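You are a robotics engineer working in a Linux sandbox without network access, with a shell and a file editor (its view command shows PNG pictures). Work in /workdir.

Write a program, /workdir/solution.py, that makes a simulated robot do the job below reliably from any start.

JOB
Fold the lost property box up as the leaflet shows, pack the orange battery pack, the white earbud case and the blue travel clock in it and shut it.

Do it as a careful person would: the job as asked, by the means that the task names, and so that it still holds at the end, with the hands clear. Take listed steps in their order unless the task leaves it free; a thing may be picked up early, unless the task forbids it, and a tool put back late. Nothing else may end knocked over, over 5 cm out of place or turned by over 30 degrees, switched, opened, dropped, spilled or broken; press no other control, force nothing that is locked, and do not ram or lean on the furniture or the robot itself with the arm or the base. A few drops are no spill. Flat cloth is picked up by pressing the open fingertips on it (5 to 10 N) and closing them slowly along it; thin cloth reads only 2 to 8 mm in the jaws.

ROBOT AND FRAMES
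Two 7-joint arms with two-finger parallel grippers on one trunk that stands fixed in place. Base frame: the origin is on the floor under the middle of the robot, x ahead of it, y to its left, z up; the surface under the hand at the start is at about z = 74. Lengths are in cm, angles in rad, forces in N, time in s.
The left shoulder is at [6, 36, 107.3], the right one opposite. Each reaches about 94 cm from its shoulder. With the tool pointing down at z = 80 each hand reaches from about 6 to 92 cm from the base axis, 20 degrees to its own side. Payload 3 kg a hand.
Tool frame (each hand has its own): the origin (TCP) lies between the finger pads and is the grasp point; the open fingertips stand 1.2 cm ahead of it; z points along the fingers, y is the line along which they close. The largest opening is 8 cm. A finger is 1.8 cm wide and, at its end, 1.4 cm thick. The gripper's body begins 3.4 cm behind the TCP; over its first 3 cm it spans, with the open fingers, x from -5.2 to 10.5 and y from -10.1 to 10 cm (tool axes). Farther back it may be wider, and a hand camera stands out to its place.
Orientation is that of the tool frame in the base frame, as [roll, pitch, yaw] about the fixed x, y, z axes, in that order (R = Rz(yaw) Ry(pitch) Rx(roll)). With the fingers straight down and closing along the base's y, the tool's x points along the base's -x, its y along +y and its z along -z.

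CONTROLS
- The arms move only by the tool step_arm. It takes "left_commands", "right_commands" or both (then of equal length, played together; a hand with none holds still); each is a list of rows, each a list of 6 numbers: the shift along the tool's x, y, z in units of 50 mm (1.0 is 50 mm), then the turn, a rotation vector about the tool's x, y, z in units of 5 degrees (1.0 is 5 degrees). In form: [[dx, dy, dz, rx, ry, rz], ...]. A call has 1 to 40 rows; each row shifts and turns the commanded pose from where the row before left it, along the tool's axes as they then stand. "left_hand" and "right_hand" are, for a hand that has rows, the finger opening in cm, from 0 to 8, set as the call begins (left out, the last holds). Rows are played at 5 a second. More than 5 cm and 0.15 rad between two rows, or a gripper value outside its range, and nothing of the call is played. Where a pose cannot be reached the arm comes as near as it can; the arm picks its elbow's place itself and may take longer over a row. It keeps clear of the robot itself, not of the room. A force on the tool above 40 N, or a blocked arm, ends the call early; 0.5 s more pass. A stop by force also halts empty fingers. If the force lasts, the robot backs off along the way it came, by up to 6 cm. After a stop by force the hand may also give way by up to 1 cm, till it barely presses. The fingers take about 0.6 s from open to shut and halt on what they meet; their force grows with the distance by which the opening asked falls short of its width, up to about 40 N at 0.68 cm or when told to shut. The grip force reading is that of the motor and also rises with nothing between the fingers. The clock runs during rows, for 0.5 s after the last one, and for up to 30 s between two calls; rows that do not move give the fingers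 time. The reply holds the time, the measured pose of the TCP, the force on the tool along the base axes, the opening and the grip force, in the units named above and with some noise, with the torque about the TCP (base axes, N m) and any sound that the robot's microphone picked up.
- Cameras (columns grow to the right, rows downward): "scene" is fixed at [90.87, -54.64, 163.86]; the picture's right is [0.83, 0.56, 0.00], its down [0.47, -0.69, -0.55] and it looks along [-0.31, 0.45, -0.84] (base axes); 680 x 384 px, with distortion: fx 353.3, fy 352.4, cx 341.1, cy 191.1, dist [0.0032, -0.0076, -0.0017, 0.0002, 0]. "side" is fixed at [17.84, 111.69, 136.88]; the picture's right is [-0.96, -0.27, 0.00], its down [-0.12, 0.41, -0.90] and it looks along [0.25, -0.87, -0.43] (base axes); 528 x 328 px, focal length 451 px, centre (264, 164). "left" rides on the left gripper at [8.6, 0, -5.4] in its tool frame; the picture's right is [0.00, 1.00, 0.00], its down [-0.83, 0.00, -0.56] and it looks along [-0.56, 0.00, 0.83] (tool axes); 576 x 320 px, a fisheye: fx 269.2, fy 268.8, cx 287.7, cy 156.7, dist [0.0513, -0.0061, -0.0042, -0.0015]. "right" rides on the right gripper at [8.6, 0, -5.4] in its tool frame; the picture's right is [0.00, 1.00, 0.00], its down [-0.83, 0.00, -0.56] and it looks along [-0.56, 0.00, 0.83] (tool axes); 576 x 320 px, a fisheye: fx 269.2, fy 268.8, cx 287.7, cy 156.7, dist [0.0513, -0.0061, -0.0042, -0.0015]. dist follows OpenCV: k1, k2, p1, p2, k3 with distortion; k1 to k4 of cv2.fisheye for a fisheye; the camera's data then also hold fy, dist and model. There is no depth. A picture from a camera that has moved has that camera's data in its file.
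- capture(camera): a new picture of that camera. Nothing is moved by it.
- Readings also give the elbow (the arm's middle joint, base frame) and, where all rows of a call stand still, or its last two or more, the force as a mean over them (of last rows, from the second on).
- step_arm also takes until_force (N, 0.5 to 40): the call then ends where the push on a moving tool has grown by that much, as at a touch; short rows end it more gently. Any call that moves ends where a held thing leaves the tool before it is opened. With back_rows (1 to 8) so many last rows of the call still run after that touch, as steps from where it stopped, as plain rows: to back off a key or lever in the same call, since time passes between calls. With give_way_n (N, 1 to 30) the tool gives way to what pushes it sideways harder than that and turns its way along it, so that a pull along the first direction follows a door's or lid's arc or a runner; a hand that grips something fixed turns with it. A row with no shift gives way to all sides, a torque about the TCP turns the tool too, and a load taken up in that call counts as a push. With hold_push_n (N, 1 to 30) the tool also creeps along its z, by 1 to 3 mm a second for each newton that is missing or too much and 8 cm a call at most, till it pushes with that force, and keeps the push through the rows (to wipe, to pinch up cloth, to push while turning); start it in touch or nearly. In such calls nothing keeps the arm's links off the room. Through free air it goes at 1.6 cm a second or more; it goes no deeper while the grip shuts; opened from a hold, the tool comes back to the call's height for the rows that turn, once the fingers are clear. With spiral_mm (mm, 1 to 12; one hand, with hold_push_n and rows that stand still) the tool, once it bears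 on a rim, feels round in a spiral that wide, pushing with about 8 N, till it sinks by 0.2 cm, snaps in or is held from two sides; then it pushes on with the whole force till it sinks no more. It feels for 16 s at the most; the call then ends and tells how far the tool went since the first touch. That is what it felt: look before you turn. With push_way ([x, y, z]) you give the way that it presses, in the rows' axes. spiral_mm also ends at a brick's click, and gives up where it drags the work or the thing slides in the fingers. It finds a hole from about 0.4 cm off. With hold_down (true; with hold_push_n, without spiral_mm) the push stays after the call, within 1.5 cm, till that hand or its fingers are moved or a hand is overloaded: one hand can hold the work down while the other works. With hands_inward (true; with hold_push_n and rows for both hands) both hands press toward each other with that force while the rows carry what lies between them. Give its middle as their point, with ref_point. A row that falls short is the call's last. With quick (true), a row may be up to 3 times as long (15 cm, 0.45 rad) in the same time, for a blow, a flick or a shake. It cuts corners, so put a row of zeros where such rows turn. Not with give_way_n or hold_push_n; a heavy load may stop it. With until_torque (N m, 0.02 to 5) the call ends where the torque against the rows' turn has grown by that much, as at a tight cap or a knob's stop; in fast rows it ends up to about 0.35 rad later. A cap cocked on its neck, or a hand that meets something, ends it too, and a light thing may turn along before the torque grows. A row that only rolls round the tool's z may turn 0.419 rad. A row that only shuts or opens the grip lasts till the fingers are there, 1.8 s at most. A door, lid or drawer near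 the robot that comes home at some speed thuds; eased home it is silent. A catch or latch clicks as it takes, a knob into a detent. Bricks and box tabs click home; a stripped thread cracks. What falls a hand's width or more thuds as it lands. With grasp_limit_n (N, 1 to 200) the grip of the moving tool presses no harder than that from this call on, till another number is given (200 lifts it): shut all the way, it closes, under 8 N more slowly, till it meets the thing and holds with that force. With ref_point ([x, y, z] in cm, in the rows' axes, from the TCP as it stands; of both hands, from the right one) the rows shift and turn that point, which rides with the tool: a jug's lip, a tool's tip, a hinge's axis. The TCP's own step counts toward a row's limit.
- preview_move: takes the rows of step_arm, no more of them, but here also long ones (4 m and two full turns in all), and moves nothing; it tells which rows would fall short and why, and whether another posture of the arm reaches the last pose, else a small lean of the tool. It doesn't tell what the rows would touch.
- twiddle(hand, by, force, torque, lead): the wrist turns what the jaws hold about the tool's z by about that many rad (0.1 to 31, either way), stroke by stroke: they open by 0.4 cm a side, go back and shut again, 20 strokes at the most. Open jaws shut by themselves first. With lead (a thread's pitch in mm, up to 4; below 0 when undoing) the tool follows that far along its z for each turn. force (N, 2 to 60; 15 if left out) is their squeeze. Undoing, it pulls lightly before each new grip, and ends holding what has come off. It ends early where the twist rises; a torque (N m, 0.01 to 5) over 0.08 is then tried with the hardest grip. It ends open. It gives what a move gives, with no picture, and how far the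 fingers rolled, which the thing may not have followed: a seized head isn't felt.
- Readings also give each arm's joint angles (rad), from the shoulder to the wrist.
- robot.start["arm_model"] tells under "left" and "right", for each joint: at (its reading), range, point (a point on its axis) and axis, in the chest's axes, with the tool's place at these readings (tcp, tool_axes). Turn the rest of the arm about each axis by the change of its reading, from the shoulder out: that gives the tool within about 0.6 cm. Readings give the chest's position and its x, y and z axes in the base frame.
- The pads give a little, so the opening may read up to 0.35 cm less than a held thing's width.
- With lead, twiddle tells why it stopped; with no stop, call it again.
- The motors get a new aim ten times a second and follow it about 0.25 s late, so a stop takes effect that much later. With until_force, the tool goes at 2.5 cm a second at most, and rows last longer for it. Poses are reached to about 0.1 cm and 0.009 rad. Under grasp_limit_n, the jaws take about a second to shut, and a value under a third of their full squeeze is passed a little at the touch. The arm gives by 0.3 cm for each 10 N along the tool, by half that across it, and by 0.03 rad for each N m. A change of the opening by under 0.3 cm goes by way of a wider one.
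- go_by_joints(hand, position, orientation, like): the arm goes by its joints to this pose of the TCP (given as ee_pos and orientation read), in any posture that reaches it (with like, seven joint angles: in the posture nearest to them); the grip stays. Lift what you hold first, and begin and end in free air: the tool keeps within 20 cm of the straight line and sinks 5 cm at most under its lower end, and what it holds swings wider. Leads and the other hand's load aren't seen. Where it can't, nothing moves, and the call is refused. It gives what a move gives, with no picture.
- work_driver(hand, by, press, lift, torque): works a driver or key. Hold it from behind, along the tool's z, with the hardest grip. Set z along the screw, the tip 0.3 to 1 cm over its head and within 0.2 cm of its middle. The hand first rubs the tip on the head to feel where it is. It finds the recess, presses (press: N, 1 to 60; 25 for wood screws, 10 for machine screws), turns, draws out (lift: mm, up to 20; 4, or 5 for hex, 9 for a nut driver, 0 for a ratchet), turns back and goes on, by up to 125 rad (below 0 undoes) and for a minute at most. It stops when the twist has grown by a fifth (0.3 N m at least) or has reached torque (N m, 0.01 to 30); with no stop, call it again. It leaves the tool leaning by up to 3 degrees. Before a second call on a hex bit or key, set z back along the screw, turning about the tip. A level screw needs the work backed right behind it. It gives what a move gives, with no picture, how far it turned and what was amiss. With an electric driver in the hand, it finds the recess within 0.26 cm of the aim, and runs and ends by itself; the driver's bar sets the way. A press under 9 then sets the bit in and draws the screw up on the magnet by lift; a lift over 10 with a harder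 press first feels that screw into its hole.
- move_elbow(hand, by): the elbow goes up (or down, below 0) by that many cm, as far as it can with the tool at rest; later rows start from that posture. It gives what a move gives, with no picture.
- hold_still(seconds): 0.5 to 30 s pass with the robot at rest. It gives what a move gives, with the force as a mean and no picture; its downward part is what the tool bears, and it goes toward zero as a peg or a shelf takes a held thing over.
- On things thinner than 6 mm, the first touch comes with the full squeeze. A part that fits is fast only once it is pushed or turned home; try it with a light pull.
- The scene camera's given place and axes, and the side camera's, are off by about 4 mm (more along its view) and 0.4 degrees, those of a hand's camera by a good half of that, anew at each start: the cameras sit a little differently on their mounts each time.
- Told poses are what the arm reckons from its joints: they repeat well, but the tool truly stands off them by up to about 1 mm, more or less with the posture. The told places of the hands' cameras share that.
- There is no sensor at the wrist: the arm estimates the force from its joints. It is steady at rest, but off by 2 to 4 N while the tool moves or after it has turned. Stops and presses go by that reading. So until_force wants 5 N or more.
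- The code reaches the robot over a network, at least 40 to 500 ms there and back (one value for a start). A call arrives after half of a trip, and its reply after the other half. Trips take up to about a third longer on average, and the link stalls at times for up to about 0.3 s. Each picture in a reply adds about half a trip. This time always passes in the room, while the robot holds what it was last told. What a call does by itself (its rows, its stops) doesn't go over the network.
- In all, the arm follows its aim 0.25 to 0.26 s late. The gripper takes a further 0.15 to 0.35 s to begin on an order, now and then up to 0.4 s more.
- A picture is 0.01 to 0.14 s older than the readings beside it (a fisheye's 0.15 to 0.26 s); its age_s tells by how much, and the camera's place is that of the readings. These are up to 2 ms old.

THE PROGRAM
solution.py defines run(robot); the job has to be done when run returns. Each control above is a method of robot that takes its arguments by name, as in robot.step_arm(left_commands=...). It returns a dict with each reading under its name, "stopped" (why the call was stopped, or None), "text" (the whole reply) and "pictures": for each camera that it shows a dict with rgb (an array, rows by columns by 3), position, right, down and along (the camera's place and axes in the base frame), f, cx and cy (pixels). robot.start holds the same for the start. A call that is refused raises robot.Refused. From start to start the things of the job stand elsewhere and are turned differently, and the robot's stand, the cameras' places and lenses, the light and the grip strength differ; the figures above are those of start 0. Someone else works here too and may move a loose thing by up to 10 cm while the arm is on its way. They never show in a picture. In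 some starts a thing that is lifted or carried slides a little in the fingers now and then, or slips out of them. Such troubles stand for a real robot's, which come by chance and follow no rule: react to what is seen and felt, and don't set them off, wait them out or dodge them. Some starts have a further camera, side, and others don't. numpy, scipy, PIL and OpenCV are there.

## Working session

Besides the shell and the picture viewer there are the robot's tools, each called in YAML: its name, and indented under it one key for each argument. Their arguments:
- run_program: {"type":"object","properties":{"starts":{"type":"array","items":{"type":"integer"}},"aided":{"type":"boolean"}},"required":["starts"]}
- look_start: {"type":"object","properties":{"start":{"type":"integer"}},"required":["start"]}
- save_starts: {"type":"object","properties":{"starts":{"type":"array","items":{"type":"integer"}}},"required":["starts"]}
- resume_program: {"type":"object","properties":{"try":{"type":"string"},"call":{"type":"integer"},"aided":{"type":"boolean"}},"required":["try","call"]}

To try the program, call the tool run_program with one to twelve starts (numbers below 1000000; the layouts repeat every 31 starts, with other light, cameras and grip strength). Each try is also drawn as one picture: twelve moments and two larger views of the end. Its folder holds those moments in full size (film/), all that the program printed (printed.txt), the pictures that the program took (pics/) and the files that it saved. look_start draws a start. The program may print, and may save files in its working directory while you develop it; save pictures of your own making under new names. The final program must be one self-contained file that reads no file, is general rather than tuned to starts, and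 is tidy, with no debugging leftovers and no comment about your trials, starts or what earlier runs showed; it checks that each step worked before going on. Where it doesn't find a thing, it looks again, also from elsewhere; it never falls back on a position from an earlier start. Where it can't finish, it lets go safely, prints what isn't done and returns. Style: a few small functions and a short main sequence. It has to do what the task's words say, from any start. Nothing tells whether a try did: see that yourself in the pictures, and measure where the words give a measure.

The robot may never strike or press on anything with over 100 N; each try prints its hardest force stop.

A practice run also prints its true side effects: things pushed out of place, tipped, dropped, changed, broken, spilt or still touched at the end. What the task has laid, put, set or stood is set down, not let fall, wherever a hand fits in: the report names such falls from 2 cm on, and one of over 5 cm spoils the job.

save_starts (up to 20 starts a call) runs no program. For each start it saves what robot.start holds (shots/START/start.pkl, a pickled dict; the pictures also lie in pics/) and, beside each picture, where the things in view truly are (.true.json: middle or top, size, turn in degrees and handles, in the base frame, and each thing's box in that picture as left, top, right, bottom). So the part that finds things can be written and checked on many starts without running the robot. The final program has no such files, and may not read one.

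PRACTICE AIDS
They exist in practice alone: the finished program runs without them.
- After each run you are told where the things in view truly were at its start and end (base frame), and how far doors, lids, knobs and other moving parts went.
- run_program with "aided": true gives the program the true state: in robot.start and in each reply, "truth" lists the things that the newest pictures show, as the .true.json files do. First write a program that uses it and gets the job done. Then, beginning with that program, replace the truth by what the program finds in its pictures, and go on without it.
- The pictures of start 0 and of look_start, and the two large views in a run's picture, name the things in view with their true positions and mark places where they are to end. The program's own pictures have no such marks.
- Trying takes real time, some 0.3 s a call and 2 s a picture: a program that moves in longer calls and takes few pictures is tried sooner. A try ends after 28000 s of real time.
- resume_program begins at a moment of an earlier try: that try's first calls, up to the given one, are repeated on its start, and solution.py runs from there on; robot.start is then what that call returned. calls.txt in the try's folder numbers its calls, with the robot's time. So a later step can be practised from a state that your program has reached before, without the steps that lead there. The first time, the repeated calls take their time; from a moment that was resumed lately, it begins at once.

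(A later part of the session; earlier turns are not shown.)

run_program:
  starts: [263,264,266,268,269,270,273]
  aided: false

```text
start 263: the program ran to its end; ended at 1053 s after 497 calls; force stops 0; side effects: none; picture: runs/076_start263/film.png
truly, at the start (base frame, cm): lost property box middle [63.1, 5.4, 74.1], turned -157.0 degrees; orange battery pack middle [61.6, -45.8, 75.0], turned 65.0 degrees; lost property box inside top [63.2, 5.3, 74.2], turned -157.0 degrees; white earbud case middle [52.2, -35.2, 75.1], turned 31.0 degrees; blue travel clock middle [83.5, 31.8, 74.9], turned -176.0 degrees; lost property box inner wall middle [56.6, 20.8, 74.1], turned to -0.0 degrees (shut 90.0, open 0.0); lost property box wall top middle [57.7, 18.2, 74.1], turned to -0.0 degrees (shut 90.0, open 0.0); lost property box front wall middle [58.8, 15.6, 74.1], turned to -0.0 degrees (shut 90.0, open 0.0); lost property box left front ear middle [70.0, 20.4, 74.1], turned to -0.0 degrees (shut 90.0, open 0.0); lost property box right front ear middle [47.6, 11.0, 74.1], turned to -0.0 degrees (shut 90.0, open 0.0); lost property box left side middle [74.4, 10.1, 74.1], turned to 0.0 degrees (shut 90.0, open 0.0); lost property box right lid wing middle [61.2, -19.4, 74.1], turned to 0.0 degrees (shut 90.0, open 0.0); lost property box right side middle [51.8, 0.7, 74.1], turned to 0.0 degrees (shut 90.0, open 0.0); lost property box lid flap middle [75.5, -24.2, 74.1], turned to 0.0 degrees (shut 90.0, open 0.0); lost property box lid middle [71.5, -14.7, 74.1], turned to 0.0 degrees (shut 90.0, open 0.0); lost property box right back ear middle [56.1, -9.4, 74.1], turned to 0.0 degrees (shut 90.0, open 0.0)
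truly, at the end (base frame, cm): lost property box middle [58.8, 17.0, 74.1], turned -178.0 degrees; orange battery pack middle [59.0, 12.0, 75.2], turned 2.0 degrees; lost property box inside top [58.8, 16.8, 74.2], turned -178.0 degrees; white earbud case middle [63.3, 18.8, 75.3], turned 1.0 degrees; blue travel clock middle [54.2, 18.8, 75.1], turned -175.0 degrees; lost property box wall top middle [58.6, 25.2, 79.3], turned to 87.9 degrees (shut 90.0, open 0.0); lost property box front wall middle [58.6, 25.4, 76.7], turned to 89.5 degrees (shut 90.0, open 0.0); lost property box back wall middle [59.0, 8.4, 76.7], turned to 87.7 degrees (shut 90.0, open 0.0); lost property box lid flap middle [58.6, 24.6, 76.9], turned to 87.1 degrees (shut 90.0, open 0.0); lost property box inner wall middle [58.6, 24.9, 76.8], turned to 91.3 degrees (shut 90.0, open 0.0); lost property box left front ear middle [65.3, 25.4, 76.7], turned to 89.6 degrees (shut 90.0, open 0.0); lost property box left back ear middle [65.9, 8.9, 76.7], turned to 89.5 degrees (shut 90.0, open 0.0); lost property box right front ear middle [51.9, 25.0, 76.7], turned to 89.6 degrees (shut 90.0, open 0.0); lost property box right back ear middle [52.2, 8.5, 76.7], turned to 89.5 degrees (shut 90.0, open 0.0); lost property box lid middle [58.8, 16.4, 79.2], turned to 92.8 degrees (shut 90.0, open 0.0); lost property box left lid wing middle [67.9, 17.0, 77.2], turned to 94.2 degrees (shut 90.0, open 0.0)
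truly, parts that move: lost property box inner wall turns from 90 (shut) to 0 (open) degrees: -0 at the start, -0 to 101.4 on the way, 91.3 at the end; lost property box wall top turns from 90 (shut) to 0 (open) degrees: -0 at the start, -0.1 to 99.5 on the way, 87.9 at the end; lost property box front wall turns from 90 (shut) to 0 (open) degrees: -0 at the start, -0 to 90.6 on the way, 89.5 at the end; lost property box left front ear turns from 90 (shut) to 0 (open) degrees: -0 at the start, -47.7 to 140.6 on the way, 89.6 at the end; lost property box right front ear turns from 90 (shut) to 0 (open) degrees: -0 at the start, -47.5 to 141.6 on the way, 89.6 at the end; lost property box left side turns from 90 (shut) to 0 (open) degrees: 0 at the start, -0.1 to 154.8 on the way, 90.2 at the end; lost property box right lid wing turns from 90 (shut) to 0 (open) degrees: 0 at the start, 0 to 158.3 on the way, 92.5 at the end; lost property box right side turns from 90 (shut) to 0 (open) degrees: 0 at the start, 0 to 156 on the way, 89.5 at the end
pack the white earbud case: the white earbud case is not gripped where it was seen
The box is folded, packed and shut.

start 264: the program ran to its end; ended at 1180 s after 477 calls; force stops 0; side effects: none; picture: runs/076_start264/film.png
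truly, at the start (base frame, cm): lost property box middle [70.3, 18.0, 74.1], turned 160.0 degrees; orange battery pack middle [67.8, -22.5, 75.0], turned 1.0 degrees; lost property box inside top [70.2, 17.9, 74.2], turned 160.0 degrees; white earbud case middle [84.5, -15.1, 75.1], turned -4.0 degrees; blue travel clock middle [66.5, 54.4, 74.9], turned 109.0 degrees; lost property box lid flap middle [59.5, -12.2, 74.1], turned to 0.0 degrees (shut 90.0, open 0.0); lost property box right side middle [58.8, 22.1, 74.1], turned to 0.0 degrees (shut 90.0, open 0.0); lost property box right front ear middle [62.5, 32.6, 74.1], turned to -0.0 degrees (shut 90.0, open 0.0); lost property box right back ear middle [55.1, 11.7, 74.1], turned to 0.0 degrees (shut 90.0, open 0.0); lost property box lid middle [62.9, -2.5, 74.1], turned to 0.0 degrees (shut 90.0, open 0.0); lost property box right lid wing middle [52.2, 1.0, 74.1], turned to 0.0 degrees (shut 90.0, open 0.0); lost property box left lid wing middle [73.5, -6.6, 74.1], turned to 0.0 degrees (shut 90.0, open 0.0); lost property box front wall middle [74.0, 28.4, 74.1], turned to -0.0 degrees (shut 90.0, open 0.0); lost property box wall top middle [74.9, 31.1, 74.1], turned to -0.0 degrees (shut 90.0, open 0.0); lost property box back wall middle [66.5, 7.6, 74.1], turned to -0.0 degrees (shut 90.0, open 0.0); lost property box inner wall middle [75.9, 33.7, 74.1], turned to -0.0 degrees (shut 90.0, open 0.0)
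truly, at the end (base frame, cm): lost property box middle [64.0, 16.9, 74.1], turned -178.0 degrees; orange battery pack middle [64.2, 11.9, 75.2], turned 2.0 degrees; lost property box inside top [64.0, 16.8, 74.2], turned -178.0 degrees; white earbud case middle [68.1, 18.7, 75.3], turned 2.0 degrees; blue travel clock middle [59.3, 18.6, 75.1], turned 93.0 degrees; lost property box wall top middle [63.8, 25.1, 79.3], turned to 85.1 degrees (shut 90.0, open 0.0); lost property box lid flap middle [63.8, 24.5, 77.1], turned to 87.6 degrees (shut 90.0, open 0.0); lost property box front wall middle [63.8, 25.4, 76.7], turned to 89.5 degrees (shut 90.0, open 0.0); lost property box back wall middle [64.2, 8.3, 76.7], turned to 87.7 degrees (shut 90.0, open 0.0); lost property box inner wall middle [63.8, 24.8, 76.8], turned to 94.1 degrees (shut 90.0, open 0.0); lost property box left front ear middle [70.5, 25.3, 76.7], turned to 89.6 degrees (shut 90.0, open 0.0); lost property box left back ear middle [71.1, 8.8, 76.7], turned to 89.5 degrees (shut 90.0, open 0.0); lost property box right front ear middle [57.1, 24.9, 76.7], turned to 89.6 degrees (shut 90.0, open 0.0); lost property box right back ear middle [57.4, 8.4, 76.7], turned to 89.5 degrees (shut 90.0, open 0.0); lost property box lid middle [64.0, 16.3, 79.3], turned to 92.2 degrees (shut 90.0, open 0.0); lost property box left lid wing middle [73.1, 16.9, 77.3], turned to 95.3 degrees (shut 90.0, open 0.0)
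truly, parts that move: lost property box lid flap turns from 90 (shut) to 0 (open) degrees: 0 at the start, -1.1 to 119.7 on the way, 87.6 at the end; lost property box right side turns from 90 (shut) to 0 (open) degrees: 0 at the start, 0 to 153 on the way, 89.2 at the end; lost property box right front ear turns from 90 (shut) to 0 (open) degrees: -0 at the start, -33.6 to 141.9 on the way, 89.6 at the end; lost property box right back ear turns from 90 (shut) to 0 (open) degrees: 0 at the start, -41 to 157.1 on the way, 89.5 at the end; lost property box lid turns from 90 (shut) to 0 (open) degrees: 0 at the start, -0.7 to 92.2 on the way, 92.2 at the end; lost property box right lid wing turns from 90 (shut) to 0 (open) degrees: 0 at the start, 0 to 156.2 on the way, 91.7 at the end; lost property box left lid wing turns from 90 (shut) to 0 (open) degrees: 0 at the start, -0.1 to 162.4 on the way, 95.3 at the end; lost property box front wall turns from 90 (shut) to 0 (open) degrees: -0 at the start, -0 to 90.6 on the way, 89.5 at the end
The box is folded, packed and shut.

start 266: the program ran to its end; ended at 984 s after 454 calls; force stops 0; side effects: none; picture: runs/076_start266/film.png
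truly, at the start (base frame, cm): lost property box middle [70.9, 0.7, 74.1], turned -169.0 degrees; orange battery pack middle [64.1, -36.9, 75.0], turned 108.0 degrees; lost property box inside top [70.9, 0.6, 74.2], turned -169.0 degrees; white earbud case middle [83.7, -44.3, 75.1], turned 118.0 degrees; blue travel clock middle [69.8, 36.9, 74.9], turned -164.0 degrees; lost property box right lid wing middle [64.2, -23.2, 74.1], turned to 0.0 degrees (shut 90.0, open 0.0); lost property box wall top middle [68.1, 14.4, 74.1], turned to -0.0 degrees (shut 90.0, open 0.0); lost property box front wall middle [68.6, 11.6, 74.1], turned to -0.0 degrees (shut 90.0, open 0.0); lost property box inner wall middle [67.5, 17.1, 74.1], turned to -0.0 degrees (shut 90.0, open 0.0); lost property box right front ear middle [56.7, 9.2, 74.1], turned to -0.0 degrees (shut 90.0, open 0.0); lost property box right back ear middle [61.1, -12.5, 74.1], turned to 0.0 degrees (shut 90.0, open 0.0); lost property box right side middle [58.9, -1.7, 74.1], turned to 0.0 degrees (shut 90.0, open 0.0); lost property box left front ear middle [80.6, 14.1, 74.1], turned to -0.0 degrees (shut 90.0, open 0.0); lost property box lid flap middle [77.2, -30.7, 74.1], turned to 0.0 degrees (shut 90.0, open 0.0); lost property box lid middle [75.2, -20.6, 74.1], turned to 0.0 degrees (shut 90.0, open 0.0); lost property box left side middle [82.8, 3.2, 74.1], turned to 0.0 degrees (shut 90.0, open 0.0)
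truly, at the end (base frame, cm): lost property box middle [66.0, 17.0, 74.1], turned -178.0 degrees; orange battery pack middle [66.0, 12.3, 75.2], turned -177.0 degrees; lost property box inside top [66.0, 16.9, 74.2], turned -178.0 degrees; white earbud case middle [70.4, 19.2, 75.3], turned -179.0 degrees; blue travel clock middle [61.1, 19.0, 75.1], turned -179.0 degrees; lost property box wall top middle [65.7, 25.3, 79.3], turned to 84.6 degrees (shut 90.0, open 0.0); lost property box front wall middle [65.7, 25.5, 76.7], turned to 89.5 degrees (shut 90.0, open 0.0); lost property box back wall middle [66.2, 8.5, 76.7], turned to 87.8 degrees (shut 90.0, open 0.0); lost property box inner wall middle [65.7, 25.0, 76.8], turned to 94.6 degrees (shut 90.0, open 0.0); lost property box lid flap middle [65.7, 24.7, 76.9], turned to 86.9 degrees (shut 90.0, open 0.0); lost property box left front ear middle [72.4, 25.4, 76.7], turned to 89.6 degrees (shut 90.0, open 0.0); lost property box left back ear middle [73.0, 9.0, 76.6], turned to 89.5 degrees (shut 90.0, open 0.0); lost property box right front ear middle [59.0, 25.1, 76.7], turned to 89.6 degrees (shut 90.0, open 0.0); lost property box right back ear middle [59.3, 8.6, 76.7], turned to 89.6 degrees (shut 90.0, open 0.0); lost property box lid middle [66.0, 16.5, 79.2], turned to 93.0 degrees (shut 90.0, open 0.0); lost property box left lid wing middle [75.1, 17.1, 77.1], turned to 93.7 degrees (shut 90.0, open 0.0)
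truly, parts that move: lost property box right lid wing turns from 90 (shut) to 0 (open) degrees: 0 at the start, 0 to 157.4 on the way, 92 at the end; lost property box wall top turns from 90 (shut) to 0 (open) degrees: -0 at the start, -0 to 99.3 on the way, 84.6 at the end; lost property box front wall turns from 90 (shut) to 0 (open) degrees: -0 at the start, -0 to 90.6 on the way, 89.5 at the end; lost property box inner wall turns from 90 (shut) to 0 (open) degrees: -0 at the start, -0 to 106.3 on the way, 94.6 at the end; lost property box right front ear turns from 90 (shut) to 0 (open) degrees: -0 at the start, -39.5 to 142.3 on the way, 89.6 at the end; lost property box right back ear turns from 90 (shut) to 0 (open) degrees: 0 at the start, -43.5 to 156.4 on the way, 89.6 at the end; lost property box right side turns from 90 (shut) to 0 (open) degrees: 0 at the start, 0 to 153.6 on the way, 89.3 at the end; lost property box left front ear turns from 90 (shut) to 0 (open) degrees: -0 at the start, -36.8 to 141.5 on the way, 89.6 at the end
The box is folded, packed and shut.

start 268: the program ran to its end; ended at 1024 s after 482 calls; force stops 0; side effects: none; picture: runs/076_start268/film.png
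truly, at the start (base frame, cm): lost property box middle [62.1, 0.3, 74.1], turned 174.0 degrees; orange battery pack middle [60.2, -40.9, 75.0], turned 115.0 degrees; lost property box inside top [62.1, 0.2, 74.2], turned 174.0 degrees; white earbud case middle [73.1, -31.4, 75.2], turned -78.0 degrees; blue travel clock middle [63.4, 33.9, 74.9], turned 160.0 degrees; lost property box right front ear middle [51.2, 12.8, 74.1], turned to -0.0 degrees (shut 90.0, open 0.0); lost property box inner wall middle [64.0, 16.9, 74.1], turned to -0.0 degrees (shut 90.0, open 0.0); lost property box wall top middle [63.6, 14.2, 74.1], turned to -0.0 degrees (shut 90.0, open 0.0); lost property box front wall middle [63.3, 11.4, 74.1], turned to -0.0 degrees (shut 90.0, open 0.0); lost property box right side middle [50.0, 1.7, 74.1], turned to -0.0 degrees (shut 90.0, open 0.0); lost property box lid middle [59.7, -21.3, 74.1], turned to -0.0 degrees (shut 90.0, open 0.0); lost property box lid flap middle [58.6, -31.5, 74.1], turned to 0.0 degrees (shut 90.0, open 0.0); lost property box left lid wing middle [70.9, -22.9, 74.1], turned to -0.0 degrees (shut 90.0, open 0.0); lost property box left front ear middle [75.4, 10.1, 74.1], turned to 0.0 degrees (shut 90.0, open 0.0); lost property box right lid wing middle [48.4, -20.4, 74.1], turned to 0.0 degrees (shut 90.0, open 0.0); lost property box back wall middle [60.9, -10.7, 74.1], turned to -0.0 degrees (shut 90.0, open 0.0)
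truly, at the end (base frame, cm): lost property box middle [63.2, 16.9, 74.1], turned -179.0 degrees; orange battery pack middle [63.2, 11.7, 75.2], turned -178.0 degrees; lost property box inside top [63.2, 16.8, 74.2], turned -179.0 degrees; white earbud case middle [67.4, 18.5, 75.3], turned 2.0 degrees; blue travel clock middle [58.7, 18.5, 75.1], turned -179.0 degrees; lost property box wall top middle [63.0, 25.2, 79.3], turned to 86.8 degrees (shut 90.0, open 0.0); lost property box back wall middle [63.4, 8.3, 76.7], turned to 87.8 degrees (shut 90.0, open 0.0); lost property box front wall middle [63.0, 25.4, 76.7], turned to 89.5 degrees (shut 90.0, open 0.0); lost property box lid flap middle [63.0, 24.5, 77.1], turned to 87.6 degrees (shut 90.0, open 0.0); lost property box inner wall middle [63.0, 24.9, 76.8], turned to 92.4 degrees (shut 90.0, open 0.0); lost property box left front ear middle [69.7, 25.3, 76.7], turned to 89.6 degrees (shut 90.0, open 0.0); lost property box left back ear middle [70.3, 8.8, 76.7], turned to 89.5 degrees (shut 90.0, open 0.0); lost property box right front ear middle [56.3, 25.0, 76.7], turned to 89.6 degrees (shut 90.0, open 0.0); lost property box right back ear middle [56.6, 8.5, 76.7], turned to 89.6 degrees (shut 90.0, open 0.0); lost property box lid middle [63.2, 16.3, 79.3], turned to 92.3 degrees (shut 90.0, open 0.0); lost property box left lid wing middle [72.4, 16.9, 77.2], turned to 93.5 degrees (shut 90.0, open 0.0)
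truly, parts that move: lost property box right front ear turns from 90 (shut) to 0 (open) degrees: -0 at the start, -37.9 to 139.3 on the way, 89.6 at the end; lost property box inner wall turns from 90 (shut) to 0 (open) degrees: -0 at the start, -0.1 to 103.8 on the way, 92.4 at the end; lost property box wall top turns from 90 (shut) to 0 (open) degrees: -0 at the start, -0.1 to 99.9 on the way, 86.8 at the end; lost property box front wall turns from 90 (shut) to 0 (open) degrees: -0 at the start, -0 to 90.6 on the way, 89.5 at the end; lost property box right side turns from 90 (shut) to 0 (open) degrees: -0 at the start, -0 to 153.6 on the way, 89.2 at the end; lost property box lid turns from 90 (shut) to 0 (open) degrees: -0 at the start, -2.2 to 92.3 on the way, 92.3 at the end; lost property box lid flap turns from 90 (shut) to 0 (open) degrees: 0 at the start, 0 to 120 on the way, 87.6 at the end; lost property box left lid wing turns from 90 (shut) to 0 (open) degrees: -0 at the start, -0.1 to 160 on the way, 93.5 at the end
The box is folded, packed and shut.

start 269: the program ran to its end; ended at 1209 s after 517 calls; force stops 1, the hardest at 40 N; side effects: none; picture: runs/076_start269/film.png
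truly, at the start (base frame, cm): lost property box middle [59.8, 8.2, 74.1], turned 154.0 degrees; orange battery pack middle [53.0, -25.7, 75.2], turned -113.0 degrees; lost property box inside top [59.8, 8.1, 74.2], turned 154.0 degrees; white earbud case middle [75.5, -40.5, 75.1], turned 144.0 degrees; blue travel clock middle [64.0, 36.5, 74.9], turned 149.0 degrees; lost property box front wall middle [64.7, 18.1, 74.1], turned to -0.0 degrees (shut 90.0, open 0.0); lost property box right front ear middle [53.8, 23.5, 74.1], turned to -0.0 degrees (shut 90.0, open 0.0); lost property box wall top middle [66.0, 20.6, 74.1], turned to -0.0 degrees (shut 90.0, open 0.0); lost property box inner wall middle [67.2, 23.2, 74.1], turned to -0.0 degrees (shut 90.0, open 0.0); lost property box right side middle [48.9, 13.6, 74.1], turned to -0.0 degrees (shut 90.0, open 0.0); lost property box left lid wing middle [60.2, -16.7, 74.1], turned to 0.0 degrees (shut 90.0, open 0.0); lost property box lid flap middle [45.7, -20.6, 74.1], turned to -0.0 degrees (shut 90.0, open 0.0); lost property box left front ear middle [75.7, 12.8, 74.1], turned to -0.0 degrees (shut 90.0, open 0.0); lost property box left side middle [70.8, 2.8, 74.1], turned to 0.0 degrees (shut 90.0, open 0.0); lost property box back wall middle [54.9, -1.8, 74.1], turned to -0.0 degrees (shut 90.0, open 0.0); lost property box right back ear middle [44.0, 3.7, 74.1], turned to 0.0 degrees (shut 90.0, open 0.0)
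truly, at the end (base frame, cm): lost property box middle [58.7, 16.8, 74.1], turned -179.0 degrees; orange battery pack middle [58.9, 12.2, 75.2], turned -180.0 degrees; lost property box inside top [58.7, 16.7, 74.2], turned -179.0 degrees; white earbud case middle [63.3, 18.9, 75.3], turned -179.0 degrees; blue travel clock middle [54.1, 18.8, 75.1], turned -179.0 degrees; lost property box wall top middle [58.6, 25.0, 79.3], turned to 86.2 degrees (shut 90.0, open 0.0); lost property box lid flap middle [58.6, 24.4, 77.1], turned to 87.5 degrees (shut 90.0, open 0.0); lost property box front wall middle [58.6, 25.3, 76.7], turned to 89.5 degrees (shut 90.0, open 0.0); lost property box back wall middle [58.8, 8.2, 76.7], turned to 87.7 degrees (shut 90.0, open 0.0); lost property box inner wall middle [58.6, 24.7, 76.8], turned to 93.0 degrees (shut 90.0, open 0.0); lost property box left front ear middle [65.3, 25.1, 76.7], turned to 89.6 degrees (shut 90.0, open 0.0); lost property box left back ear middle [65.6, 8.6, 76.7], turned to 89.5 degrees (shut 90.0, open 0.0); lost property box right front ear middle [51.9, 24.9, 76.7], turned to 89.6 degrees (shut 90.0, open 0.0); lost property box right back ear middle [52.0, 8.5, 76.7], turned to 89.5 degrees (shut 90.0, open 0.0); lost property box lid middle [58.7, 16.2, 79.3], turned to 92.3 degrees (shut 90.0, open 0.0); lost property box left lid wing middle [67.8, 16.7, 77.2], turned to 93.3 degrees (shut 90.0, open 0.0)
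truly, parts that move: lost property box front wall turns from 90 (shut) to 0 (open) degrees: -0 at the start, -0 to 90.6 on the way, 89.5 at the end; lost property box right front ear turns from 90 (shut) to 0 (open) degrees: -0 at the start, -32.3 to 143.2 on the way, 89.6 at the end; lost property box wall top turns from 90 (shut) to 0 (open) degrees: -0 at the start, -0 to 99.8 on the way, 86.2 at the end; lost property box inner wall turns from 90 (shut) to 0 (open) degrees: -0 at the start, -0 to 106.5 on the way, 93 at the end; lost property box right side turns from 90 (shut) to 0 (open) degrees: -0 at the start, -0 to 152.4 on the way, 89.8 at the end; lost property box left lid wing turns from 90 (shut) to 0 (open) degrees: 0 at the start, -0.1 to 159.1 on the way, 93.3 at the end; lost property box lid flap turns from 90 (shut) to 0 (open) degrees: -0 at the start, -1.6 to 119.1 on the way, 87.5 at the end; lost property box left front ear turns from 90 (shut) to 0 (open) degrees: -0 at the start, -42 to 141.5 on the way, 89.6 at the end
pressing the tabs home: stopped in row 30 (left hand): the force on the tool passed its limit at 40 N (the readings are from after the stop); the commanded pose is now the measured one
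pack the orange battery pack: stopped in row 7 (right hand): the held thing left the tool; the commanded pose is now the measured one
The box is folded, packed and shut.

start 270: the program ran to its end; ended at 711 s after 333 calls; force stops 2, the hardest at 48 N; side effects: none; picture: runs/076_start270/film.png
truly, at the start (base frame, cm): lost property box middle [61.5, -7.3, 74.1], turned 168.0 degrees; orange battery pack middle [79.6, -39.5, 75.0], turned 87.0 degrees; lost property box inside top [61.5, -7.4, 74.2], turned 168.0 degrees; white earbud case middle [75.6, -49.5, 75.1], turned -176.0 degrees; blue travel clock middle [63.0, 19.4, 74.9], turned 110.0 degrees; lost property box lid flap middle [55.0, -38.7, 74.1], turned to 0.0 degrees (shut 90.0, open 0.0); lost property box right lid wing middle [46.0, -26.6, 74.1], turned to 0.0 degrees (shut 90.0, open 0.0); lost property box lid middle [57.1, -28.6, 74.1], turned to 0.0 degrees (shut 90.0, open 0.0); lost property box right front ear middle [51.9, 6.1, 74.1], turned to -0.0 degrees (shut 90.0, open 0.0); lost property box inner wall middle [65.0, 9.1, 74.1], turned to -0.0 degrees (shut 90.0, open 0.0); lost property box wall top middle [64.4, 6.3, 74.1], turned to -0.0 degrees (shut 90.0, open 0.0); lost property box front wall middle [63.8, 3.6, 74.1], turned to -0.0 degrees (shut 90.0, open 0.0); lost property box right back ear middle [47.4, -15.6, 74.1], turned to 0.0 degrees (shut 90.0, open 0.0); lost property box right side middle [49.6, -4.8, 74.1], turned to 0.0 degrees (shut 90.0, open 0.0); lost property box left lid wing middle [68.1, -31.3, 74.1], turned to 0.0 degrees (shut 90.0, open 0.0); lost property box back wall middle [59.3, -18.1, 74.1], turned to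 -0.0 degrees (shut 90.0, open 0.0)
truly, at the end (base frame, cm): lost property box middle [52.9, -1.1, 74.1], turned 173.0 degrees; orange battery pack middle [79.6, -39.5, 75.0], turned 87.0 degrees; lost property box inside top [52.9, -1.3, 74.2], turned 173.0 degrees; white earbud case middle [75.6, -49.5, 75.1], turned -176.0 degrees; blue travel clock middle [73.5, 19.5, 74.9], turned 89.0 degrees; lost property box inner wall middle [54.1, 8.4, 80.3], turned to 38.8 degrees (shut 90.0, open 0.0); lost property box wall top middle [54.3, 10.4, 78.4], turned to 50.4 degrees (shut 90.0, open 0.0); lost property box left front ear middle [60.5, 6.3, 76.7], turned to 88.0 degrees (shut 90.0, open 0.0); lost property box front wall middle [54.1, 8.9, 76.1], turned to 51.3 degrees (shut 90.0, open 0.0); lost property box right front ear middle [47.4, 7.9, 76.6], turned to 88.9 degrees (shut 90.0, open 0.0); lost property box lid middle [50.2, -22.7, 74.1], turned to 0.1 degrees (shut 90.0, open 0.0); lost property box left side middle [62.4, -2.3, 76.7], turned to 90.1 degrees (shut 90.0, open 0.0); lost property box left back ear middle [58.6, -10.1, 76.7], turned to 89.9 degrees (shut 90.0, open 0.0); lost property box left lid wing middle [61.4, -24.5, 74.1], turned to 0.9 degrees (shut 90.0, open 0.0); lost property box right back ear middle [45.1, -8.5, 76.6], turned to 88.4 degrees (shut 90.0, open 0.0); lost property box back wall middle [51.5, -12.1, 74.1], turned to -0.1 degrees (shut 90.0, open 0.0)
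truly, parts that move: lost property box lid flap turns from 90 (shut) to 0 (open) degrees: 0 at the start, 0 to 1 on the way, 0.9 at the end; lost property box right lid wing turns from 90 (shut) to 0 (open) degrees: 0 at the start, 0 to 0.1 on the way, 0.1 at the end; lost property box lid turns from 90 (shut) to 0 (open) degrees: 0 at the start, -1.3 to 4.6 on the way, 0.1 at the end; lost property box right front ear turns from 90 (shut) to 0 (open) degrees: -0 at the start, -54.2 to 141.4 on the way, 88.9 at the end; lost property box inner wall turns from 90 (shut) to 0 (open) degrees: -0 at the start, -0.1 to 98.4 on the way, 38.8 at the end; lost property box wall top turns from 90 (shut) to 0 (open) degrees: -0 at the start, -0.1 to 91.6 on the way, 50.4 at the end; lost property box front wall turns from 90 (shut) to 0 (open) degrees: -0 at the start, -0.7 to 90.6 on the way, 51.3 at the end; lost property box right back ear turns from 90 (shut) to 0 (open) degrees: 0 at the start, -55.8 to 158.6 on the way, 88.4 at the end
roll the front wall over: stopped in row 3 (left hand): the force on the tool passed its limit at 48 N (the readings are from after the stop); the commanded pose is now the measured one
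roll the front wall over: stopped in row 3 (left hand): the force on the tool passed its limit at 46 N (the readings are from after the stop); the commanded pose is now the measured one
Stopped: could not roll the front wall over. Not done: the front wall, the back wall and the flap, the wings, packing, shutting the lid.

start 273: the program ran to its end; ended at 1072 s after 492 calls; force stops 0; side effects: none; picture: runs/076_start273/film.png
truly, at the start (base frame, cm): lost property box middle [65.1, 13.5, 74.1], turned 180.0 degrees; orange battery pack middle [87.8, -26.8, 75.0], turned 22.0 degrees; lost property box inside top [65.1, 13.4, 74.2], turned 180.0 degrees; white earbud case middle [63.2, -30.0, 75.1], turned -163.0 degrees; blue travel clock middle [57.9, 42.8, 74.9], turned -101.0 degrees; lost property box lid flap middle [65.0, -18.5, 74.1], turned to 0.0 degrees (shut 90.0, open 0.0); lost property box right front ear middle [53.0, 24.7, 74.1], turned to -0.0 degrees (shut 90.0, open 0.0); lost property box right lid wing middle [53.8, -8.6, 74.1], turned to 0.0 degrees (shut 90.0, open 0.0); lost property box right side middle [52.9, 13.6, 74.1], turned to 0.0 degrees (shut 90.0, open 0.0); lost property box lid middle [65.1, -8.2, 74.1], turned to 0.0 degrees (shut 90.0, open 0.0); lost property box front wall middle [65.2, 24.6, 74.1], turned to -0.0 degrees (shut 90.0, open 0.0); lost property box wall top middle [65.2, 27.5, 74.1], turned to -0.0 degrees (shut 90.0, open 0.0); lost property box inner wall middle [65.2, 30.3, 74.1], turned to -0.0 degrees (shut 90.0, open 0.0); lost property box right back ear middle [52.9, 2.6, 74.1], turned to 0.0 degrees (shut 90.0, open 0.0); lost property box back wall middle [65.1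, 2.5, 74.1], turned to -0.0 degrees (shut 90.0, open 0.0); lost property box left lid wing middle [76.4, -8.6, 74.1], turned to 0.0 degrees (shut 90.0, open 0.0)
truly, at the end (base frame, cm): lost property box middle [63.3, 16.9, 74.1], turned -178.0 degrees; orange battery pack middle [63.5, 11.9, 75.2], turned 3.0 degrees; lost property box inside top [63.3, 16.7, 74.2], turned -178.0 degrees; white earbud case middle [67.8, 18.7, 75.3], turned -178.0 degrees; blue travel clock middle [58.6, 18.5, 75.1], turned -89.0 degrees; lost property box wall top middle [63.1, 25.1, 79.3], turned to 85.4 degrees (shut 90.0, open 0.0); lost property box front wall middle [63.0, 25.3, 76.7], turned to 89.5 degrees (shut 90.0, open 0.0); lost property box back wall middle [63.6, 8.3, 76.7], turned to 87.7 degrees (shut 90.0, open 0.0); lost property box lid flap middle [63.1, 24.5, 77.0], turned to 87.2 degrees (shut 90.0, open 0.0); lost property box inner wall middle [63.1, 24.8, 76.8], turned to 93.8 degrees (shut 90.0, open 0.0); lost property box left front ear middle [69.7, 25.3, 76.7], turned to 89.6 degrees (shut 90.0, open 0.0); lost property box left back ear middle [70.4, 8.8, 76.6], turned to 89.5 degrees (shut 90.0, open 0.0); lost property box right front ear middle [56.4, 24.9, 76.7], turned to 89.6 degrees (shut 90.0, open 0.0); lost property box right back ear middle [56.7, 8.4, 76.7], turned to 89.5 degrees (shut 90.0, open 0.0); lost property box lid middle [63.3, 16.3, 79.2], turned to 92.7 degrees (shut 90.0, open 0.0); lost property box left lid wing middle [72.4, 16.9, 77.2], turned to 93.3 degrees (shut 90.0, open 0.0)
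truly, parts that move: lost property box lid flap turns from 90 (shut) to 0 (open) degrees: 0 at the start, 0 to 122.2 on the way, 87.2 at the end; lost property box right front ear turns from 90 (shut) to 0 (open) degrees: -0 at the start, -28.4 to 141.6 on the way, 89.6 at the end; lost property box right lid wing turns from 90 (shut) to 0 (open) degrees: 0 at the start, 0 to 159.3 on the way, 93.1 at the end; lost property box right side turns from 90 (shut) to 0 (open) degrees: 0 at the start, 0 to 151.7 on the way, 89.9 at the end; lost property box lid turns from 90 (shut) to 0 (open) degrees: 0 at the start, -2.3 to 92.7 on the way, 92.7 at the end; lost property box front wall turns from 90 (shut) to 0 (open) degrees: -0 at the start, -0 to 90.6 on the way, 89.5 at the end; lost property box wall top turns from 90 (shut) to 0 (open) degrees: -0 at the start, -0 to 99.6 on the way, 85.4 at the end; lost property box inner wall turns from 90 (shut) to 0 (open) degrees: -0 at the start, -0 to 106.7 on the way, 93.8 at the end
The box is folded, packed and shut.
```

View /workdir/runs/076_start270/film.png

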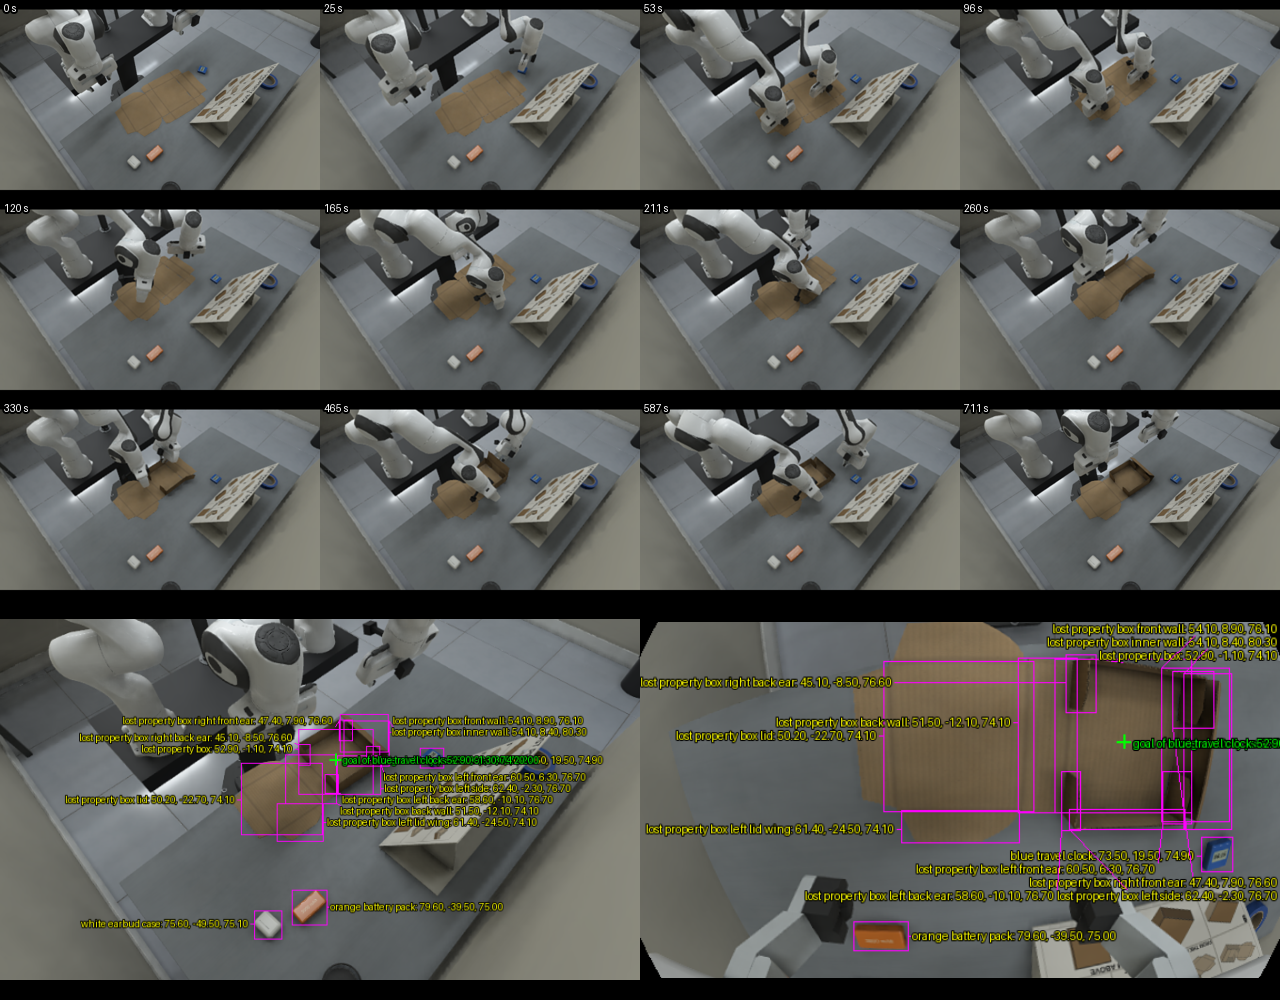

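```bash
cd /workdir && diff solution.py tmp/final_v4.py && echo same
sed -n 205,335p runs/076_start270/calls.txt | awk '{printf "%s:%s:%s  ", $1,$2,$4} NR%6==0{print ""}'; echo; ls runs/076_start270/pics/*.png | xargs -n1 basename | tr '\n' ' '; ls runs/076_start270/film; cat dev/mk.py
```

```text
same
205:420.7:capture  206:421.8:hold_still  207:421.9:capture  208:425.8:step_arm  209:430.1:step_arm  210:431.5:step_arm  
211:433.7:step_arm  212:440.1:step_arm  213:442.2:step_arm  214:443.6:step_arm  215:446.8:step_arm  216:450.0:step_arm  
217:453.6:hold_still  218:456.0:step_arm  219:460.9:step_arm  220:463.2:step_arm  221:464.6:step_arm  222:466.0:step_arm  
223:467.1:step_arm  224:468.1:step_arm  225:469.5:step_arm  226:470.7:step_arm  227:472.6:step_arm  228:474.7:step_arm  
229:476.1:step_arm  230:477.5:step_arm  231:478.9:step_arm  232:480.8:step_arm  233:482.6:step_arm  234:484.2:step_arm  
235:486.7:step_arm  236:488.3:step_arm  237:492.7:step_arm  238:494.2:step_arm  239:500.6:step_arm  240:507.2:hold_still  
241:508.6:step_arm  242:510.1:step_arm  243:511.7:step_arm  244:515.5:step_arm  245:522.1:hold_still  246:523.6:step_arm  
247:525.2:step_arm  248:526.8:step_arm  249:531.0:step_arm  250:537.5:hold_still  251:539.3:step_arm  252:540.9:step_arm  
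253:542.5:step_arm  254:546.6:step_arm  255:553.2:hold_still  256:555.0:step_arm  257:556.5:step_arm  258:558.9:step_arm  
259:560.7:step_arm  260:562.1:step_arm  261:564.5:step_arm  262:565.5:hold_still  263:565.6:capture  264:566.7:hold_still  
265:566.8:capture  266:568.8:go_by_joints  267:572.5:step_arm  268:576.9:step_arm  269:578.3:step_arm  270:580.4:step_arm  
271:586.8:step_arm  272:589.0:step_arm  273:590.4:step_arm  274:593.6:step_arm  275:596.4:step_arm  276:599.9:hold_still  
277:602.3:step_arm  278:607.3:step_arm  279:609.5:step_arm  280:610.9:step_arm  281:612.2:step_arm  282:613.2:step_arm  
283:614.6:step_arm  284:617.6:step_arm  285:619.4:step_arm  286:620.8:step_arm  287:622.7:step_arm  288:624.3:step_arm  
289:625.9:step_arm  290:626.7:step_arm  291:630.4:step_arm  292:631.5:hold_still  293:631.6:capture  294:632.7:hold_still  
295:632.8:capture  296:635.3:go_by_joints  297:637.1:go_by_joints  298:640.9:step_arm  299:645.2:step_arm  300:646.6:step_arm  
301:649.2:step_arm  302:655.2:step_arm  303:657.4:step_arm  304:658.7:step_arm  305:662.0:step_arm  306:664.8:step_arm  
307:668.3:hold_still  308:670.7:step_arm  309:675.9:step_arm  310:678.3:step_arm  311:679.7:step_arm  312:680.8:step_arm  
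313:682.0:step_arm  314:683.3:step_arm  315:685.9:step_arm  316:687.7:step_arm  317:689.0:step_arm  318:691.0:step_arm  
319:692.6:step_arm  320:694.2:step_arm  321:695.0:step_arm  322:698.7:step_arm  323:699.8:hold_still  324:699.9:capture  
325:701.0:hold_still  326:701.1:capture  327:703.0:go_by_joints  328:704.8:step_arm  329:706.4:step_arm  330:707.1:step_arm  
331:708.7:step_arm  332:710.3:step_arm  333:711.0:step_arm  
000_left.png 000_right.png 000_scene.png 000_side.png 004_left.png 007_right.png 011_left.png 014_right.png 020_left.png 037_left.png 039_right.png 051_left.png 053_right.png 064_left.png 066_right.png 077_left.png 079_right.png 083_left.png 086_right.png 090_left.png 092_right.png 097_left.png 099_right.png 104_left.png 106_right.png 124_left.png 126_right.png 145_left.png 147_right.png 165_left.png 167_right.png 185_left.png 187_right.png 204_left.png 206_right.png 223_left.png 225_right.png 243_left.png 245_right.png 306_left.png 308_right.png 338_left.png 340_right.png 371_left.png 373_right.png 00_0s.png
01_25s.png
02_53s.png
03_96s.png
04_120s.png
05_165s.png
06_211s.png
07_260s.png
08_330s.png
09_465s.png
10_587s.png
11_711s.png
"""mk.py [subst=1] [stop=99] [resume=RUN:STEP] [final=1] -> solution.py"""
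import sys,glob,pickle,base64,py_compile,numpy as np
o=dict(a.split('=') for a in sys.argv[1:])
core=''.join(open(f'/workdir/src/{n}.py').read() for n in ('a_head','b_arms','c_see','d_steps','e_main'))
if 'final' not in o:
    res=None
    if 'resume' in o:
        r,st=o['resume'].split(':'); d=glob.glob(f'/workdir/runs/{r}*')[0]
        n,k,state=pickle.load(open(f'{d}/state_{st}.pkl','rb'))
        if int(st)>1: state['free']=None
        res=(n,k,base64.b64encode(pickle.dumps(state)).decode()); print('resume',d,'call',n)
    core+=open('/workdir/dev/hook.py').read().replace('SUBST_FLAG',o.get('subst','0')).replace('RESUME_DATA',repr(res)).replace('STOP_AT',o.get('stop','99'))
open('/workdir/solution.py','w').write(core); py_compile.compile('/workdir/solution.py',doraise=True)
```

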